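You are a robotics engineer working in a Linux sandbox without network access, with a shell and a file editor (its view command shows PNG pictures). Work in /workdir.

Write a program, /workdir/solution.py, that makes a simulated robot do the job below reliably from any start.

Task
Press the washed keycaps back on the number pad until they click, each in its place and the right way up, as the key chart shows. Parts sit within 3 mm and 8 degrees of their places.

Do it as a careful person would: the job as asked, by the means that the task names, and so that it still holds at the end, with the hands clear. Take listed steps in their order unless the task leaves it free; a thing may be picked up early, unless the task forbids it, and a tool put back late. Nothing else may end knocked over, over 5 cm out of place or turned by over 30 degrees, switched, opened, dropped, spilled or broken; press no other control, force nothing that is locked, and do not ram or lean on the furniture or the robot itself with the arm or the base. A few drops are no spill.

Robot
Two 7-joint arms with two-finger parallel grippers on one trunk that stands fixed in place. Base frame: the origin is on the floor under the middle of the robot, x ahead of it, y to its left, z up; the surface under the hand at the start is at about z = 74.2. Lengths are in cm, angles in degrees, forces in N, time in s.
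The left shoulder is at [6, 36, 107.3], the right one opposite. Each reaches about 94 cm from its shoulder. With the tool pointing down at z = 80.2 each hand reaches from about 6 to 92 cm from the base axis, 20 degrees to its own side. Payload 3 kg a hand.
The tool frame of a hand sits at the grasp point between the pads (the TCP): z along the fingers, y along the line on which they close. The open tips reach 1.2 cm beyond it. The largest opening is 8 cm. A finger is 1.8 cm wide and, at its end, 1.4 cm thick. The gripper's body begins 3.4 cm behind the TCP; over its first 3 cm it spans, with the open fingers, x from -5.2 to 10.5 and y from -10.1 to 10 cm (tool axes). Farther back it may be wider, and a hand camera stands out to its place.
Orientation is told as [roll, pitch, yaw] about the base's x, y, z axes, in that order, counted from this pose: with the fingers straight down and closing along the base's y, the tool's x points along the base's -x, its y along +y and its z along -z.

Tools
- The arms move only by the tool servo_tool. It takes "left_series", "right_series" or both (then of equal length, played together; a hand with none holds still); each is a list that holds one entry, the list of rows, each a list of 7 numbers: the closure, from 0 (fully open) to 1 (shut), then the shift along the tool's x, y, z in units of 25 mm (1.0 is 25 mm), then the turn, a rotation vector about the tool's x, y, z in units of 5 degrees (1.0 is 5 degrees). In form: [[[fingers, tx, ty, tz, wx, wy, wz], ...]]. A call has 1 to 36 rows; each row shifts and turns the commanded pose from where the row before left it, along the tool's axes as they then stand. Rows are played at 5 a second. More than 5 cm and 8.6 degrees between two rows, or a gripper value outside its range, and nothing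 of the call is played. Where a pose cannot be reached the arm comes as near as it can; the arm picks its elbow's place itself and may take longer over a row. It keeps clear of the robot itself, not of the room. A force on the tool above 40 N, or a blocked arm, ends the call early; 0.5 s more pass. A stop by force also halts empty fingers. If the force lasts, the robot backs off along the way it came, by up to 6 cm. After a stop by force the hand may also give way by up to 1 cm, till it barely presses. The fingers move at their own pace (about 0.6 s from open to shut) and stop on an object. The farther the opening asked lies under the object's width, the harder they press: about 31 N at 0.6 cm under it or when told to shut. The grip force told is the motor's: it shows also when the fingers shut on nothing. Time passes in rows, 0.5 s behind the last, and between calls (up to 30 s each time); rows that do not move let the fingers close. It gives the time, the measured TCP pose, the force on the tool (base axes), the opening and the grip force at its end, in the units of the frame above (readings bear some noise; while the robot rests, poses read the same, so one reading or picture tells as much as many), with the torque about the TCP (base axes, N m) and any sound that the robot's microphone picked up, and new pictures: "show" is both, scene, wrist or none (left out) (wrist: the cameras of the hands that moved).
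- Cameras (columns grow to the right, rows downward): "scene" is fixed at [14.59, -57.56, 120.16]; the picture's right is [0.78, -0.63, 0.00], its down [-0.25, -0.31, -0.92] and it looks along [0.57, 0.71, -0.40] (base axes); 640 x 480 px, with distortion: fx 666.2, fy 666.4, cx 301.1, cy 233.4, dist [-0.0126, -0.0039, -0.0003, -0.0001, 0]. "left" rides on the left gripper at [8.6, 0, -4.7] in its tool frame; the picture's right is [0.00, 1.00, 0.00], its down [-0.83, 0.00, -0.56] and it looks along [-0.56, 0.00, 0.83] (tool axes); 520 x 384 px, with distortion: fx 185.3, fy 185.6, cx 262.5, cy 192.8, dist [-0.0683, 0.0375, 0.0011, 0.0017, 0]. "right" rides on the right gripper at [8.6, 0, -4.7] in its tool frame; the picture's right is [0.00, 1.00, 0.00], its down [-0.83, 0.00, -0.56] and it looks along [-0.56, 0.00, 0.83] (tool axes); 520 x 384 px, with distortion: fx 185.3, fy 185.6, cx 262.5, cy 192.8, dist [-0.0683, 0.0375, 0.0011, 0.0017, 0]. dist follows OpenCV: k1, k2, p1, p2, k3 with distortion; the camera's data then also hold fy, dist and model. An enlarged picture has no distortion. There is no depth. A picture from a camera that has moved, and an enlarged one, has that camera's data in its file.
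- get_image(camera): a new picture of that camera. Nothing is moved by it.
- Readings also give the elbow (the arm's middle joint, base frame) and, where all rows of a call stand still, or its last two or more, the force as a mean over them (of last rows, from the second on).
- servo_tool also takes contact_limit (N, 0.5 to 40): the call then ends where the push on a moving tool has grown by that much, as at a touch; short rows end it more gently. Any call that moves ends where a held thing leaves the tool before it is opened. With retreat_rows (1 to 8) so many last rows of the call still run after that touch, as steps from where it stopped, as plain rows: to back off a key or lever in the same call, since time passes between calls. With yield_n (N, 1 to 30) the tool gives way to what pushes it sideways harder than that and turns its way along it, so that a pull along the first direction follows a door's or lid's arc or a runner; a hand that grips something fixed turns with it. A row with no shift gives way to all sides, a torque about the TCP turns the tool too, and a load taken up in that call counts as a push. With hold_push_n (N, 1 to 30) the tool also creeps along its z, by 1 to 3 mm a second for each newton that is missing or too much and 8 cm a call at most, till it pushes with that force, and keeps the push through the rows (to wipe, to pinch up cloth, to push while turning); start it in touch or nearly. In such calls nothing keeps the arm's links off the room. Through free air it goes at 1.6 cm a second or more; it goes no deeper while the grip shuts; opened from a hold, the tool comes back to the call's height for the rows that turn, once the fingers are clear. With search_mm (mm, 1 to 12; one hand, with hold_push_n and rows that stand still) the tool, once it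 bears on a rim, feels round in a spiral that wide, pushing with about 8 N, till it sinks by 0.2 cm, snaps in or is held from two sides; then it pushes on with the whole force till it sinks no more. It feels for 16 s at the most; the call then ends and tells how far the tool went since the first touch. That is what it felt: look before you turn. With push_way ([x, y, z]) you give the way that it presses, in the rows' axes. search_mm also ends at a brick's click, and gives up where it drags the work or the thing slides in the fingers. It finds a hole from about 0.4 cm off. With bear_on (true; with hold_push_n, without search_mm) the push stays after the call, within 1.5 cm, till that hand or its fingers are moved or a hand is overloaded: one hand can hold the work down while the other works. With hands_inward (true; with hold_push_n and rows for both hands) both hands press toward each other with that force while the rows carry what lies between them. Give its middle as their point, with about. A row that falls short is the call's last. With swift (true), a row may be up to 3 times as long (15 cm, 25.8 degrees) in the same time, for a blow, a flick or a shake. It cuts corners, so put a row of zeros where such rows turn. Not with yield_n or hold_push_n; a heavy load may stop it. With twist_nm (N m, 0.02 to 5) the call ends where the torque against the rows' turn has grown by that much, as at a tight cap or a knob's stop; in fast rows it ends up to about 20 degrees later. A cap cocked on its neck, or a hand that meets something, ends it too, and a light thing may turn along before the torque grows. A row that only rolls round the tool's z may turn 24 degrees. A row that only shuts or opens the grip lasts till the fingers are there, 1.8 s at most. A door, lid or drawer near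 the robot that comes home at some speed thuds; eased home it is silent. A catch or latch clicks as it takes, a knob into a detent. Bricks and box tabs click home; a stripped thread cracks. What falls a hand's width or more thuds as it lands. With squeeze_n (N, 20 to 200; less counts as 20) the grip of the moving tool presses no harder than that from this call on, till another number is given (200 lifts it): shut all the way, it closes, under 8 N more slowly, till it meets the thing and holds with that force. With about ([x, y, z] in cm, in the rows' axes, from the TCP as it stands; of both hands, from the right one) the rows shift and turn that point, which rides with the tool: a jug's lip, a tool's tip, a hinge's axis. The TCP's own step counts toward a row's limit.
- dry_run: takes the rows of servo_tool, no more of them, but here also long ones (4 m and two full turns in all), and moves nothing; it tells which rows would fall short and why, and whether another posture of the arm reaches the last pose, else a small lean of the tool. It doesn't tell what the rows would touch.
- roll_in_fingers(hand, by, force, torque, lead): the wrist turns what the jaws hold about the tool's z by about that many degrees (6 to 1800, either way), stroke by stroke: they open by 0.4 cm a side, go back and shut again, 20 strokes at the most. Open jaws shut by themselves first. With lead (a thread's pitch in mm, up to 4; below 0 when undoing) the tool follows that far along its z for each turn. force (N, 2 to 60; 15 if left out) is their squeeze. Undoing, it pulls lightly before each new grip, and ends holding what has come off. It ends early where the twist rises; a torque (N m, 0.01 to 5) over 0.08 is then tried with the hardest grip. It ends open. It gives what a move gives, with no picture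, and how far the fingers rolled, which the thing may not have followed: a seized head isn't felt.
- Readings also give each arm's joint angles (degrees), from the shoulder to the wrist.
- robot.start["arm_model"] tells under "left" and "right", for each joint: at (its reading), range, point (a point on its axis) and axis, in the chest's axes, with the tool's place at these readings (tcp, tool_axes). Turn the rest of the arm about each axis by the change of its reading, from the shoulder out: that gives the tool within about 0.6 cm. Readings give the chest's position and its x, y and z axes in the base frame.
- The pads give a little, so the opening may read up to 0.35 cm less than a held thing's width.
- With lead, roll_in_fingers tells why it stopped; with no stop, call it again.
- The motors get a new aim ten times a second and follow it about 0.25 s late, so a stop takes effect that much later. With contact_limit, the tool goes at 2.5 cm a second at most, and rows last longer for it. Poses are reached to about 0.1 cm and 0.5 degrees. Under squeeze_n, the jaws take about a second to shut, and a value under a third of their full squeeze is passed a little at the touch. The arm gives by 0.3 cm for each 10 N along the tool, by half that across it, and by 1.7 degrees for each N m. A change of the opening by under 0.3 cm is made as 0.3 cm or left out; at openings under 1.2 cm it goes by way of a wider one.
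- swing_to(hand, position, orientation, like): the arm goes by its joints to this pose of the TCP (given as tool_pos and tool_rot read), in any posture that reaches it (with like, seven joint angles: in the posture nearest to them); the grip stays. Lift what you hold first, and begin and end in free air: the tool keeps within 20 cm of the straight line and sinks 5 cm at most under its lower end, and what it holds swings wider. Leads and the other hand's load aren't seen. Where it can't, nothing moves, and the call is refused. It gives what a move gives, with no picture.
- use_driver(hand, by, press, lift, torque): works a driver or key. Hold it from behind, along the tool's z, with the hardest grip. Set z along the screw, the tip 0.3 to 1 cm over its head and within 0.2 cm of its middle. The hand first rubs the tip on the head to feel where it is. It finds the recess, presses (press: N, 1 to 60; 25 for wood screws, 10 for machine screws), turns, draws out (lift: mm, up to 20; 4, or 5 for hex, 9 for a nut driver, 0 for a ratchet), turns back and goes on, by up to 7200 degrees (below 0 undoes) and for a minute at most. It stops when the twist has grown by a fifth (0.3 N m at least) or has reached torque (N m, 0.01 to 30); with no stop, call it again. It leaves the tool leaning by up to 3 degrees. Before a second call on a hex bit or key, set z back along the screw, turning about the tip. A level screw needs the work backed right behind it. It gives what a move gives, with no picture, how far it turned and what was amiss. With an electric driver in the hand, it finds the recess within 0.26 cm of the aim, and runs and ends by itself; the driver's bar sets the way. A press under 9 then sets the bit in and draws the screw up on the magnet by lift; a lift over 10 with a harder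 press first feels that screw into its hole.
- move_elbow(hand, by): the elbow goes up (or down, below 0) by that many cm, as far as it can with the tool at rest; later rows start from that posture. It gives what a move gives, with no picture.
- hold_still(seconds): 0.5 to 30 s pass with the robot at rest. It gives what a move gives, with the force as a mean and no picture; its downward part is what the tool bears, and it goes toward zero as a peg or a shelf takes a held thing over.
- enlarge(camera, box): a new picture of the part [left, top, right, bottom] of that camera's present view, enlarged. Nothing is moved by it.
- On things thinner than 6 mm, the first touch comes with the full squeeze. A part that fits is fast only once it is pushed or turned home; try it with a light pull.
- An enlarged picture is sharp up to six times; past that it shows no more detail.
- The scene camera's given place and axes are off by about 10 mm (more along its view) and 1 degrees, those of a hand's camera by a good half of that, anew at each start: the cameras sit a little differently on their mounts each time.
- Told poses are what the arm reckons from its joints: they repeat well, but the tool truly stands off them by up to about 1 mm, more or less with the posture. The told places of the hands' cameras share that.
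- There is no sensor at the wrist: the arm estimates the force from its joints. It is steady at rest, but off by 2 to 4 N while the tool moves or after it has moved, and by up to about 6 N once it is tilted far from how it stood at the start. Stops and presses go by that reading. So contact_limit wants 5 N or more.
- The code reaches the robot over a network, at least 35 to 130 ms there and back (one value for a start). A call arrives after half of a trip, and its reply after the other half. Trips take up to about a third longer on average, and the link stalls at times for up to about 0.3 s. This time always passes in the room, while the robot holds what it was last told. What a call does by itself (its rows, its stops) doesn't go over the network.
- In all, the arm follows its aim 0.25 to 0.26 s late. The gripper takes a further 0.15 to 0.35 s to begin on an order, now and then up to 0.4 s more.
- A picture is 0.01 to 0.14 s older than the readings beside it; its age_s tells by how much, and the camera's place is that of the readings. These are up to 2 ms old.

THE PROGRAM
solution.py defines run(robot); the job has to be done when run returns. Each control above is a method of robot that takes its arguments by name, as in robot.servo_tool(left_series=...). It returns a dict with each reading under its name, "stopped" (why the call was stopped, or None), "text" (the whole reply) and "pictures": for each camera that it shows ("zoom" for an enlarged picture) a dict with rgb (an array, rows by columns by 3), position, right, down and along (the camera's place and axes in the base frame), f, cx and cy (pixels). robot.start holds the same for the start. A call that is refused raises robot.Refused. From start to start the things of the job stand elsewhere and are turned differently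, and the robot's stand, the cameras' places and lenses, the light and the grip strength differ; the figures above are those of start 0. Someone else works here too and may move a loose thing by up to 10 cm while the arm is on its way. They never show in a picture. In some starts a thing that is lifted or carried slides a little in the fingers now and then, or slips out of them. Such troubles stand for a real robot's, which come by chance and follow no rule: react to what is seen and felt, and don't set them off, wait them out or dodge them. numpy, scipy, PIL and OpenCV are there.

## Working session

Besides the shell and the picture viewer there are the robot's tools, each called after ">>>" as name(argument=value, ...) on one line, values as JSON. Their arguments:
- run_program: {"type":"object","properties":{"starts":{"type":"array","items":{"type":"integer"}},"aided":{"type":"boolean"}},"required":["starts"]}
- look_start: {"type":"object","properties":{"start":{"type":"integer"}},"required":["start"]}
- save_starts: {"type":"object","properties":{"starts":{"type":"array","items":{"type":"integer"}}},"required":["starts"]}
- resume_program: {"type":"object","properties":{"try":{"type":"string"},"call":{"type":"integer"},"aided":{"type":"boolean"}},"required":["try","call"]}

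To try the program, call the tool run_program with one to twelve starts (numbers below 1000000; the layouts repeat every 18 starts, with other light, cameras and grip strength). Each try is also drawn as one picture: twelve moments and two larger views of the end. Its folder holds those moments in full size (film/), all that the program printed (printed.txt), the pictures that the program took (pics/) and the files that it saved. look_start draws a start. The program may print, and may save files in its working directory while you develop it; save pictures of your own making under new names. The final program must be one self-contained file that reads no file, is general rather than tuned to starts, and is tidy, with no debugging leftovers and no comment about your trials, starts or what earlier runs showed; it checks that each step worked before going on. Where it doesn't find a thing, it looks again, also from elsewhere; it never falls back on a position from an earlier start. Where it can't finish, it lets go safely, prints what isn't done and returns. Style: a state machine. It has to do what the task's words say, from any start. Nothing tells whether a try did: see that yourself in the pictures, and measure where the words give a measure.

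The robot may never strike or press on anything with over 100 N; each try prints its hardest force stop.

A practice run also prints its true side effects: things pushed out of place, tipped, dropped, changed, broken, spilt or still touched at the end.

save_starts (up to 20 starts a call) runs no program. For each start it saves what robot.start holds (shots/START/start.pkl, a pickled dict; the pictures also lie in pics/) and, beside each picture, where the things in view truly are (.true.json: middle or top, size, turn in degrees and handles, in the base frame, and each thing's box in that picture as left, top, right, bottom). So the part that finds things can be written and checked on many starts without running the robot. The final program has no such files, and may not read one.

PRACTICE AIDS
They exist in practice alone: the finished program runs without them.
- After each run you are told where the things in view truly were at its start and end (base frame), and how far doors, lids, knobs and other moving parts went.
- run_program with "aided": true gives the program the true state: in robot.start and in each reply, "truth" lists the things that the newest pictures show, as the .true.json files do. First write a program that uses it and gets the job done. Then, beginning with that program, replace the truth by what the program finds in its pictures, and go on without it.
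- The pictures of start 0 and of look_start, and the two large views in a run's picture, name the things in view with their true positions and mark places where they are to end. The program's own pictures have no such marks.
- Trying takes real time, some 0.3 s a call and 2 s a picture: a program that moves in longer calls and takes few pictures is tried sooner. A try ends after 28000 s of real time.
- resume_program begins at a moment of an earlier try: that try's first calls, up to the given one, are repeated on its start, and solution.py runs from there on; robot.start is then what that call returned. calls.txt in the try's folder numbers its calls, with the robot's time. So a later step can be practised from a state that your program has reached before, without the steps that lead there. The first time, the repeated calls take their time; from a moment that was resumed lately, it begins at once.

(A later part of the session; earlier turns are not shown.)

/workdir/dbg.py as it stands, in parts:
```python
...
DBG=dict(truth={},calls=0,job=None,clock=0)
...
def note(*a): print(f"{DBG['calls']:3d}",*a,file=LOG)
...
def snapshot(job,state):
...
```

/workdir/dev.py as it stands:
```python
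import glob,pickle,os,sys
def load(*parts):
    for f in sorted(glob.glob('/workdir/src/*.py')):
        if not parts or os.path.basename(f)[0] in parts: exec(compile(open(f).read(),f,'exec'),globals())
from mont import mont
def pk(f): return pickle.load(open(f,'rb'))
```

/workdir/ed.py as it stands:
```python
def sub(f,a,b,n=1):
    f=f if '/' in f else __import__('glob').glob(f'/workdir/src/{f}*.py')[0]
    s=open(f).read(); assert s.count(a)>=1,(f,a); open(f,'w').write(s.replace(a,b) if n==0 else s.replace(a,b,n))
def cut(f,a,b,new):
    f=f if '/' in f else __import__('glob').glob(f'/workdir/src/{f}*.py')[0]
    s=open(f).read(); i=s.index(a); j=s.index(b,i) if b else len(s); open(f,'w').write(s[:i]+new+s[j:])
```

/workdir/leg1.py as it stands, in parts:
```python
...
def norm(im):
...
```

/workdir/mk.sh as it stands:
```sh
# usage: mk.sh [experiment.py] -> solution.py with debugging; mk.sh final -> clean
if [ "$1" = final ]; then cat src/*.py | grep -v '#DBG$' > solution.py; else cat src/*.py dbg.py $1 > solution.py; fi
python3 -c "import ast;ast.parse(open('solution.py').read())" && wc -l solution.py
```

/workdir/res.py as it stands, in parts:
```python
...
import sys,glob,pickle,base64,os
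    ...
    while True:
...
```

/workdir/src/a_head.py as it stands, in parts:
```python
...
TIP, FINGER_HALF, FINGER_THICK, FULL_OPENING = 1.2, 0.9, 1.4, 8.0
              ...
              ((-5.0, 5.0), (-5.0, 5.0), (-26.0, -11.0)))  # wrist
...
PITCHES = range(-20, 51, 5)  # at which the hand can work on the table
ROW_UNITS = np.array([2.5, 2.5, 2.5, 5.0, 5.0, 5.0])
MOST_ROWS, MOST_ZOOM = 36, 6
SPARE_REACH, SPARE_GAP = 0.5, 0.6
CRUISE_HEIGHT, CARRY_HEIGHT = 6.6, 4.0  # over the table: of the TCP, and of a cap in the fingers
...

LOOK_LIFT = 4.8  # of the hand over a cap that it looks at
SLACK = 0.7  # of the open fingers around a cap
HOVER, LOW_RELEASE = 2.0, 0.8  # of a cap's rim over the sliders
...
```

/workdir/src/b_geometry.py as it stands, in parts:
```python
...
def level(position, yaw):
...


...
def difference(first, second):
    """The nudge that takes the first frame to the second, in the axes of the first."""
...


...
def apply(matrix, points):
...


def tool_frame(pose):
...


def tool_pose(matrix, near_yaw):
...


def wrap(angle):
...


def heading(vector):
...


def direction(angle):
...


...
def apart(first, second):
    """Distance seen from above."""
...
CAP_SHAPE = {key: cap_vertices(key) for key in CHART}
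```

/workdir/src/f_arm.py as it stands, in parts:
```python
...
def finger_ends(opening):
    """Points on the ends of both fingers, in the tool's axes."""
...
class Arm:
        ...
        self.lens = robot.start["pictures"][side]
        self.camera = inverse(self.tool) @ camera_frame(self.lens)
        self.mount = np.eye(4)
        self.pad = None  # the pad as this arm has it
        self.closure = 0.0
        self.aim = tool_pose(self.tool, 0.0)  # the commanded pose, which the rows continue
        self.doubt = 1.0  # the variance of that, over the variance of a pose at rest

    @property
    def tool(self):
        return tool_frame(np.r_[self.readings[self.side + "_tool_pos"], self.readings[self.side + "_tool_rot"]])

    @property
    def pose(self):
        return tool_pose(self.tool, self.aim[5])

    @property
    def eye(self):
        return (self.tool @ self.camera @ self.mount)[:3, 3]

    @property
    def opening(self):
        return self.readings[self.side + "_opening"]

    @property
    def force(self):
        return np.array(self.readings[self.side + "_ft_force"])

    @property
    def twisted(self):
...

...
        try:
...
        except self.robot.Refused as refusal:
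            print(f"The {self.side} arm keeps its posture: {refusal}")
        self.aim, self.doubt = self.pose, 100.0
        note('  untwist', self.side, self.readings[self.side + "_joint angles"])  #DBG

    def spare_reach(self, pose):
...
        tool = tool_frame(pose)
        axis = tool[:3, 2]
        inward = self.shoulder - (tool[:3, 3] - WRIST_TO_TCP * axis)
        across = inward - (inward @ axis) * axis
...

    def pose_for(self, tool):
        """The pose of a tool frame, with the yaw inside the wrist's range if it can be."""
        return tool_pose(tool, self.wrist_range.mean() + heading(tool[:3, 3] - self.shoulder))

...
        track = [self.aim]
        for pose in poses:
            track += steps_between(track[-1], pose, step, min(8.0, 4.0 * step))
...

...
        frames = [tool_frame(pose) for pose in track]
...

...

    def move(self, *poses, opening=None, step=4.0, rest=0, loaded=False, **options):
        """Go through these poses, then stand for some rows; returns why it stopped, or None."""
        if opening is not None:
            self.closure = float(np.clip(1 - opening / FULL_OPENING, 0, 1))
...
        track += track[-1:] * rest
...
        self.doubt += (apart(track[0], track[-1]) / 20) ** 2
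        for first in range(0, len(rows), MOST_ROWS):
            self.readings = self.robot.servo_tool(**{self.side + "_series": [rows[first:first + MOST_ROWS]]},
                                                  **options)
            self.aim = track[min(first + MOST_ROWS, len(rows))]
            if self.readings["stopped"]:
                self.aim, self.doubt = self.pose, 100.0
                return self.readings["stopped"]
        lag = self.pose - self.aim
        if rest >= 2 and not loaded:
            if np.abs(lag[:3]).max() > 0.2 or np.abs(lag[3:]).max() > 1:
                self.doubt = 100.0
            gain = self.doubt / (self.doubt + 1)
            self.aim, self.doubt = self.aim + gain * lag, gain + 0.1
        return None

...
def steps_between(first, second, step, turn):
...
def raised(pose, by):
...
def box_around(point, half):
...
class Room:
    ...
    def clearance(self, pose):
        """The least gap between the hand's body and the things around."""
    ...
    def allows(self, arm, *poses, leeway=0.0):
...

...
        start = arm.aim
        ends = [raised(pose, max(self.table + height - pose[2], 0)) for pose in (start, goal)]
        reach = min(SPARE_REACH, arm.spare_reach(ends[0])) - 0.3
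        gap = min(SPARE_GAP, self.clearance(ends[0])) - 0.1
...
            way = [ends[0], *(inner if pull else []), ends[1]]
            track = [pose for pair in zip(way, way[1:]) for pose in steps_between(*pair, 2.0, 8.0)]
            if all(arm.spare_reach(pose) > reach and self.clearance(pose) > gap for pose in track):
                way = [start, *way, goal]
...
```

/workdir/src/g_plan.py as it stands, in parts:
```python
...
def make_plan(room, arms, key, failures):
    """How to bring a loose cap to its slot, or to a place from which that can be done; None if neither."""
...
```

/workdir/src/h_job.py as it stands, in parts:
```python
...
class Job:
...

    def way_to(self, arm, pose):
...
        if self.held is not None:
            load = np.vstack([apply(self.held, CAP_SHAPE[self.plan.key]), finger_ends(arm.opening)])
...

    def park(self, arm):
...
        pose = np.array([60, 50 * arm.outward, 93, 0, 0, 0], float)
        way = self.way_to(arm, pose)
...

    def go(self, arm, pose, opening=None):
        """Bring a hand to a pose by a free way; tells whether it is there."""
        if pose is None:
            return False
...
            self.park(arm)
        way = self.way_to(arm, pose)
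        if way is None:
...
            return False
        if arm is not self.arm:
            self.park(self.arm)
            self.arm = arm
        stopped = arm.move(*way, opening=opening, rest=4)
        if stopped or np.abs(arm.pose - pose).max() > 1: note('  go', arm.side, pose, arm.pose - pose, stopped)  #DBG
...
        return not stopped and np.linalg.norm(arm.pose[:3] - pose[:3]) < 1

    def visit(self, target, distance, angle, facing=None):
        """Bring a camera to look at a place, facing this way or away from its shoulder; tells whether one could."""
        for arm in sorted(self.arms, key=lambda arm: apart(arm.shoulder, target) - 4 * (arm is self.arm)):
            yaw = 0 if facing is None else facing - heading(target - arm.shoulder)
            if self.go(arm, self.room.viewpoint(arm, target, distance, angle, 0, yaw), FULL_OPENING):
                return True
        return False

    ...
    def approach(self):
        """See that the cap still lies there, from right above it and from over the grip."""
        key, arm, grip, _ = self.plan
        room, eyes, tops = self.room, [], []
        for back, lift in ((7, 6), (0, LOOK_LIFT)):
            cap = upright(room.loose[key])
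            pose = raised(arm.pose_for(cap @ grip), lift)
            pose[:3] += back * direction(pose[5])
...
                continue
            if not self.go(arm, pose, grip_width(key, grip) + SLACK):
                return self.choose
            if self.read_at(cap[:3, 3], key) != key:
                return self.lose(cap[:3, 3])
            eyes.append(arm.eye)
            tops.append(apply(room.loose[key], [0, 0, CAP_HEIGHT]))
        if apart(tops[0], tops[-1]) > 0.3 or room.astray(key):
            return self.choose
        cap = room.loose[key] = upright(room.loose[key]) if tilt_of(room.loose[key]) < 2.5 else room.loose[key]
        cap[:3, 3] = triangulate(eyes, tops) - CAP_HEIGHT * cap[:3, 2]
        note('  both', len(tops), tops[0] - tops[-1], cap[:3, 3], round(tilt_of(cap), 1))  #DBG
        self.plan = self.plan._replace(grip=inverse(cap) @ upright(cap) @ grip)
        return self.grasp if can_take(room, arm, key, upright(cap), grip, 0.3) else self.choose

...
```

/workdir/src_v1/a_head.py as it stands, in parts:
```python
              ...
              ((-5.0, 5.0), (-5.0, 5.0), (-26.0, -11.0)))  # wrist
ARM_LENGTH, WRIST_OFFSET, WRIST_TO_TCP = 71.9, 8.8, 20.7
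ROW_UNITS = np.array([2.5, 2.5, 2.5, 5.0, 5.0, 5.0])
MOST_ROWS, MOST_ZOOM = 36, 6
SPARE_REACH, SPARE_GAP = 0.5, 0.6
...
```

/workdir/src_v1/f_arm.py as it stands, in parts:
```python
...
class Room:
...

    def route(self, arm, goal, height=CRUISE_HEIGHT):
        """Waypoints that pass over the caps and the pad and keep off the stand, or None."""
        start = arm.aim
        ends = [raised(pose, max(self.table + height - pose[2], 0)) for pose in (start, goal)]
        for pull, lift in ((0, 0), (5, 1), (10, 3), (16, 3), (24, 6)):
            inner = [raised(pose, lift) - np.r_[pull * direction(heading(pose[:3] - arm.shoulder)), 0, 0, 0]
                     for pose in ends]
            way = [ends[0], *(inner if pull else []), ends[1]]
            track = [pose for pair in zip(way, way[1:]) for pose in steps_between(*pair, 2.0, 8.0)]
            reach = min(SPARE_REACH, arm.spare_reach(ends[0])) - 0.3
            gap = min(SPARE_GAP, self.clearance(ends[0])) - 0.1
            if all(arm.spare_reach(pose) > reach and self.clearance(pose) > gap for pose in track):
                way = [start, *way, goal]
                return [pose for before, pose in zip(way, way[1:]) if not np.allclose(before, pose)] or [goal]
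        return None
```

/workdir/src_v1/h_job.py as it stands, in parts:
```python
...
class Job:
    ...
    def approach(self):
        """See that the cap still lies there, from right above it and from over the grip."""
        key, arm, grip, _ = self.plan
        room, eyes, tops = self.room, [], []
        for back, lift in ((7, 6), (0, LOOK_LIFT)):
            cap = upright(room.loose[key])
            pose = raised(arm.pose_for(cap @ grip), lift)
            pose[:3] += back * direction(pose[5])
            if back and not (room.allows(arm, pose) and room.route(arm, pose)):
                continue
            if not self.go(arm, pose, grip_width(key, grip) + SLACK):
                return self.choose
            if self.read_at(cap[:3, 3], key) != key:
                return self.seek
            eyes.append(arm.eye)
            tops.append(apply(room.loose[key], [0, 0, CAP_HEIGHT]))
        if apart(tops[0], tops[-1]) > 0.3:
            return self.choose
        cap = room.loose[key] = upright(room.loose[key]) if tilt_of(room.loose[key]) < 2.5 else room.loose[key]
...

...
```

```bash
cd /workdir && python3 - <<'EOF'
from ed import *
sub('a_head','''ARM_LENGTH, WRIST_OFFSET, WRIST_TO_TCP = 71.9, 8.8, 20.7
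MOST_INWARD_LEAN = 30.0
''','''UPPER_ARM, FOREARM, WRIST_OFFSET, WRIST_TO_TCP = 32.65, 39.25, 8.8, 20.7
FOREARM_KINK = 12.1  # of its axis, down from the line through elbow and wrist
MOST_INWARD_LEAN, LEAST_WRIST_BEND = 30.0, 6.0
''')
cut('f_arm','''    @property
    def twisted(self):''','''    def pose_for(self''','''    @property
    def twisted(self):
        """Whether the upper arm has rolled so far that the shoulder may run out of range, or the wrist has flipped."""
        joints = self.readings[self.side + "_joint angles"]
        return abs(joints[2]) > 60 or joints[5] < 0 or abs(joints[4]) > 60 + 2 * abs(self.aim[4])

    def untwist(self, pose):
        """Swing through free air into the plain posture, elbow up, for a pose."""
        bearing = heading(pose[:3] - self.shoulder)
        like = [-self.outward * bearing, 20, 0, 110, 0, 55, self.outward * (pose[5] - bearing)]
        try:
            self.readings = self.robot.swing_to(hand=self.side, position=pose[:3].tolist(),
                                                orientation=pose[3:].tolist(), like=like)
            self.aim = pose
        except self.robot.Refused as refusal:
            print(f"The {self.side} arm keeps its posture: {refusal}")
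        self.aim, self.doubt = self.pose, 100.0
        note('  untwist', self.side, self.readings[self.side + "_joint angles"])  #DBG

    def spare_reach(self, pose):
        """The cm left before the arm is stretched; below zero also where the wrist can't turn so far, or would flip."""
        tool = tool_frame(pose)
        axis = tool[:3, 2]
        inward = self.shoulder - (tool[:3, 3] - WRIST_TO_TCP * axis)
        across = inward - (inward @ axis) * axis
        to_wrist = WRIST_OFFSET * across / np.linalg.norm(across) - inward
        stretch = np.linalg.norm(to_wrist)
        nominal = pose[5] - heading(pose[:3] - self.shoulder)
        turn = nominal + wrap(np.degrees(np.arctan2(across @ tool[:3, 1], across @ tool[:3, 0])) - nominal)
        low, high = self.wrist_range
        outward, aside = (axis @ direction(heading(to_wrist) + angle) for angle in (0, 90))
        at_wrist = np.arccos(min((FOREARM ** 2 + stretch ** 2 - UPPER_ARM ** 2) / (2 * FOREARM * stretch), 1))
        forearm_dip = np.degrees(at_wrist - np.arcsin(to_wrist[2] / stretch)) + FOREARM_KINK
        bend = np.degrees(np.arctan2(-axis[2], outward) + 0.6 * np.arcsin(abs(aside))) - forearm_dip
        angles = (turn - low - 4, high - 4 - turn, MOST_INWARD_LEAN + np.degrees(np.arcsin(outward)), bend - LEAST_WRIST_BEND)
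        return min(UPPER_ARM + FOREARM - stretch, min(angles) / 3)

''')
cut('f_arm','''    def move(self, *poses''','''        self.doubt += ''','''    def track(self, poses, step=4.0):
        track = [self.aim]
        for pose in poses:
            track += steps_between(track[-1], pose, step, min(8.0, 4.0 * step))
        return track

    def rows(self, track):
        frames = [tool_frame(pose) for pose in track]
        return [[self.closure, *(difference(*pair) / ROW_UNITS).tolist()] for pair in zip(frames, frames[1:])]

    def can_follow(self, poses):
        """Whether the arm would keep to this way from its present posture."""
        track = self.track(poses)
        picks = np.linspace(0, len(track) - 1, min(len(track), MOST_ROWS + 1)).round().astype(int)
        reply = self.robot.dry_run(**{self.side + "_series": [self.rows([track[pick] for pick in picks])]})
        if "would fall short" in reply["text"]: note('  short', self.side, self.readings[self.side + "_joint angles"], np.array(poses)[-1], reply["text"][28:])  #DBG
        return "would fall short" not in reply["text"]

    def move(self, *poses, opening=None, step=4.0, rest=0, loaded=False, **options):
        """Go through these poses, then stand for some rows; returns why it stopped, or None."""
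        if opening is not None:
            self.closure = float(np.clip(1 - opening / FULL_OPENING, 0, 1))
        track = self.track(poses, step)
        track += track[-1:] * rest
        rows = self.rows(track)
''')
cut('f_arm','''    def route(self, arm''',None,'''    def routes(self, arm, goal, height=CRUISE_HEIGHT):
        """Ways that pass over the caps and the pad and keep off the stand, the shortest first."""
        start = arm.aim
        ends = [raised(pose, max(self.table + height - pose[2], 0)) for pose in (start, goal)]
        reach = min(SPARE_REACH, arm.spare_reach(ends[0])) - 0.3
        gap = min(SPARE_GAP, self.clearance(ends[0])) - 0.1
        for pull, lift, lean in DETOURS:
            inner = [raised(pose, lift) * [1, 1, 1, lean, lean, 1]
                     - np.r_[pull * direction(heading(pose[:3] - arm.shoulder)), 0, 0, 0] for pose in ends]
            way = [ends[0], *(inner if pull else []), ends[1]]
            track = [pose for pair in zip(way, way[1:]) for pose in steps_between(*pair, 2.0, 8.0)]
            if all(arm.spare_reach(pose) > reach and self.clearance(pose) > gap for pose in track):
                way = [start, *way, goal]
                yield [pose for before, pose in zip(way, way[1:]) if not np.allclose(before, pose)] or [goal]
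''')
sub('a_head','''
LOOK_LIFT =''','''# How far a way keeps toward the shoulder and higher up, and how much of the hand's lean it keeps there.
DETOURS = ((0, 0, 1), (5, 1, 1), (5, 1, 0.5), (10, 3, 0), (10, 3, 0.5), (10, 3, 1), (16, 3, 0), (16, 3, 0.5),
           (16, 3, 1), (24, 6, 0), (24, 6, 1))

LOOK_LIFT =''')
cut('h','    def park(self, arm):','    def visit(self','''    def way_to(self, arm, pose):
        """A free way that the arm can follow, or None."""
        height = CRUISE_HEIGHT
        if self.held is not None:
            load = np.vstack([apply(self.held, CAP_SHAPE[self.plan.key]), finger_ends(arm.opening)])
            height = CARRY_HEIGHT + max(-apply(tool_frame([0, 0, 0, *lean, 0]), load)[:, 2].min()
                                        for lean in (arm.aim[3:5], pose[3:5], (0, 0)))
        return next(filter(arm.can_follow, self.room.routes(arm, pose, height)), None)

    def park(self, arm):
        """Take an empty hand aside, and straighten out its arm."""
        pose = np.array([60, 50 * arm.outward, 93, 0, 0, 0], float)
        way = self.way_to(arm, pose)
        back = np.r_[-10 * direction(heading(arm.aim[:3] - arm.shoulder)), 0, 0, 0]
        arm.move(*way or [raised(arm.aim, 6), raised(arm.aim, 15) + back], opening=FULL_OPENING, rest=1)
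        if way is None or arm.twisted:
            arm.untwist(pose)

    def go(self, arm, pose, opening=None):
        """Bring a hand to a pose by a free way; tells whether it is there."""
        if pose is None:
            return False
        if arm.twisted and self.held is None:
            self.park(arm)
        way = self.way_to(arm, pose)
        if way is None:
            note('  no way', arm.side, arm.aim, pose)  #DBG
            return False
        if arm is not self.arm:
            self.park(self.arm)
            self.arm = arm
        stopped = arm.move(*way, opening=opening, rest=4)
        if stopped or np.abs(arm.pose - pose).max() > 1: note('  go', arm.side, pose, arm.pose - pose, stopped)  #DBG
        if arm.twisted or abs(pose[4]) > 26: note('  posture', arm.side, pose, arm.readings[arm.side + "_joint angles"])  #DBG
        return not stopped and np.linalg.norm(arm.pose[:3] - pose[:3]) < 1

''')
sub('h','if back and not (room.allows(arm, pose) and room.route(arm, pose)):','if back and not (room.allows(arm, pose) and any(room.routes(arm, pose))):')
EOF
python3 plan1.py | tr ' ' '\n' | awk '/^[0-9]+$/{printf "\n%s:",$1} /\/|NONE|NOPRESS/{printf " %s",$1}' | sed 's/\^0.80//g'; python3 - <<'EOF'
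import pickle,numpy as np
TR=pickle.load(open('/workdir/truth.pkl','rb'))
print()
print([round(max(min(np.hypot(t['centre'][0]-6,t['centre'][1]-s) for s in(36,-36)) for k,t in TR[L].items()),1) for L in range(18)])
print([len(TR[L]) for L in range(18)])
EOF
```

```text
0: eig:l180/30>l0^1.11
1:
2: sta:l90/5s>r0 one:r-90/-5>r0
3: sta:l0/-10>l0 sla:l160/40>l90
4: zer:l-90/30>l0 poi:r90/35>l90 sta:l180/8 ent:l0/-5>l90 min:l90/8 one:r150/45>l0
5: sta:l90/10>l-90 one:r180/25>l0
6: fou:l90/-5>l0 sla:l80/30>l90
7: thr:l0/-5>l0 one:r90/-20>l0
8: one:l90/15>r0 nin:r180/-5>l0 eig:l80/25>l0^1.11
9: eig:l180/-5>r0^1.11
10: ent:r180/-20>r90 nin:r80/35>l180
11: poi:r-90/-15>r90 ent:r0/25>r90
12:
13: poi:NONE[ one:r180/15>r0 nin:r90/-5>r0
14: poi:r-90/-20>l-90 ent:r180/-10>r90 sla:l260/40>l-90 one:l180/25>l180 eig:l180/-20>l-90^1.11
15: fou:l-90/-20>l0
16: one:l-90/30>r0 eig:l180/-5>r0^1.11
17: one:r180/25>r0
[np.float64(85.2), np.float64(76.9), np.float64(78.8), np.float64(84.4), np.float64(88.4), np.float64(83.7), np.float64(81.4), np.float64(84.5), np.float64(85.5), np.float64(80.8), np.float64(87.4), np.float64(85.1), np.float64(73.3), np.float64(84.9), np.float64(85.4), np.float64(84.3), np.float64(84.5), np.float64(79.4)]
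[16, 16, 16, 16, 16, 16, 16, 16, 16, 16, 16, 16, 16, 16, 16, 16, 16, 16]
```

```bash
cd /workdir && cat > x5.py <<'EOF'
class Exp(Job):
    def run(self):
        for state in (self.choose,):
            while state not in (None,) and 'one' not in self.room.seated and self.tries['one',]<6:
                snapshot(self,state); state=state()
        rng=np.random.default_rng(0); room=self.room; self.held=None; n=0
        while n<30:
            arm=self.arms[rng.integers(2)]; r=rng.uniform(81,88.5); b=rng.uniform(-10,30)*-arm.outward
            at=np.r_[arm.shoulder[:2]+r*direction(b)[:2],room.table]
            if room.gap(box_around(at,1))<2 or min(apart(a.shoulder,at) for a in self.arms)<r-.01: continue
            n+=1; room.loose['one']=level(at,rng.uniform(0,360)); plan=make_plan(room,self.arms,'one',0)
            note('CASE',arm.side,round(r,1),round(b),plan and (plan.arm.side,tool_pose(room.loose['one']@plan.grip,180)))
            if plan is None: continue
            pose=plan.arm.pose_for(room.loose['one']@plan.grip)
            if not self.go(plan.arm,raised(pose,LOOK_LIFT),3): continue
            note('  descent',plan.arm.can_follow([pose]))
            if plan.rests: self.go(plan.arm,raised(plan.arm.pose_for(plan.rests[0]@plan.grip),4.8))
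            self.visit(room.pad[:3,3]-[10,10*rng.normal(),2],20,20)
EOF
python3 res.py 030 372 - x5.py
```

```text
1960 solution.py
runs/030_start4 372 choose
```

>>> resume_program(try="030_start4", call=372)

```text
start 4: the program ran to its end; ended at 1278 s after 399 calls; force stops 0; side effects: none; picture: runs/032_start4/film.png
truly, at the start (base frame, cm): slash keycap middle [79.5, 25.4, 74.8], turned 26.0 degrees; star keycap middle [72.4, 23.1, 74.8], turned 106.0 degrees; minus keycap middle [69.2, 30.9, 74.8], turned -41.0 degrees; seven keycap middle [67.3, 9.4, 74.8], turned 165.0 degrees; eight keycap middle [79.6, 34.6, 74.8], turned 111.0 degrees; nine keycap middle [73.2, -15.8, 74.8], turned 18.0 degrees; plus keycap middle [53.5, 21.3, 74.6], turned 23.0 degrees; four keycap middle [83.7, 41.2, 74.8], turned -12.0 degrees; five keycap middle [74.5, 33.7, 74.8], turned -117.0 degrees; six keycap middle [82.3, -22.4, 74.8], turned 141.0 degrees; one keycap middle [88.6, -4.5, 74.8], turned 149.0 degrees; two keycap middle [73.7, 28.1, 74.8], turned -133.0 degrees; three keycap middle [67.4, -6.7, 74.8], turned 24.0 degrees; enter keycap middle [77.7, 1.5, 74.8], turned 47.0 degrees; zero keycap middle [86.0, 3.7, 74.8], turned -24.0 degrees; point keycap middle [89.8, -10.3, 74.8], turned -172.0 degrees
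truly, at the end (base frame, cm): slash keycap middle [81.7, 13.9, 76.8], turned 90.0 degrees; star keycap middle [81.7, 12.0, 76.8], turned 90.0 degrees; minus keycap middle [81.7, 10.1, 76.8], turned 90.0 degrees; seven keycap middle [67.3, 9.4, 74.8], turned 165.0 degrees; eight keycap middle [79.6, 34.6, 74.8], turned 111.0 degrees; nine keycap middle [73.2, -15.8, 74.8], turned 18.0 degrees; plus keycap middle [53.5, 21.3, 74.6], turned 23.0 degrees; four keycap middle [77.9, 15.9, 76.8], turned 90.0 degrees; five keycap middle [74.5, 33.7, 74.8], turned -117.0 degrees; six keycap middle [77.9, 12.0, 76.8], turned 90.0 degrees; one keycap middle [76.0, 15.9, 76.8], turned 90.0 degrees; two keycap middle [78.3, 30.7, 74.8], turned -133.0 degrees; three keycap middle [76.0, 12.0, 76.8], turned 92.0 degrees; enter keycap middle [75.1, 10.1, 76.8], turned 90.0 degrees; zero keycap middle [74.1, 14.9, 76.8], turned 89.0 degrees; point keycap middle [74.1, 12.0, 76.8], turned 90.0 degrees
```

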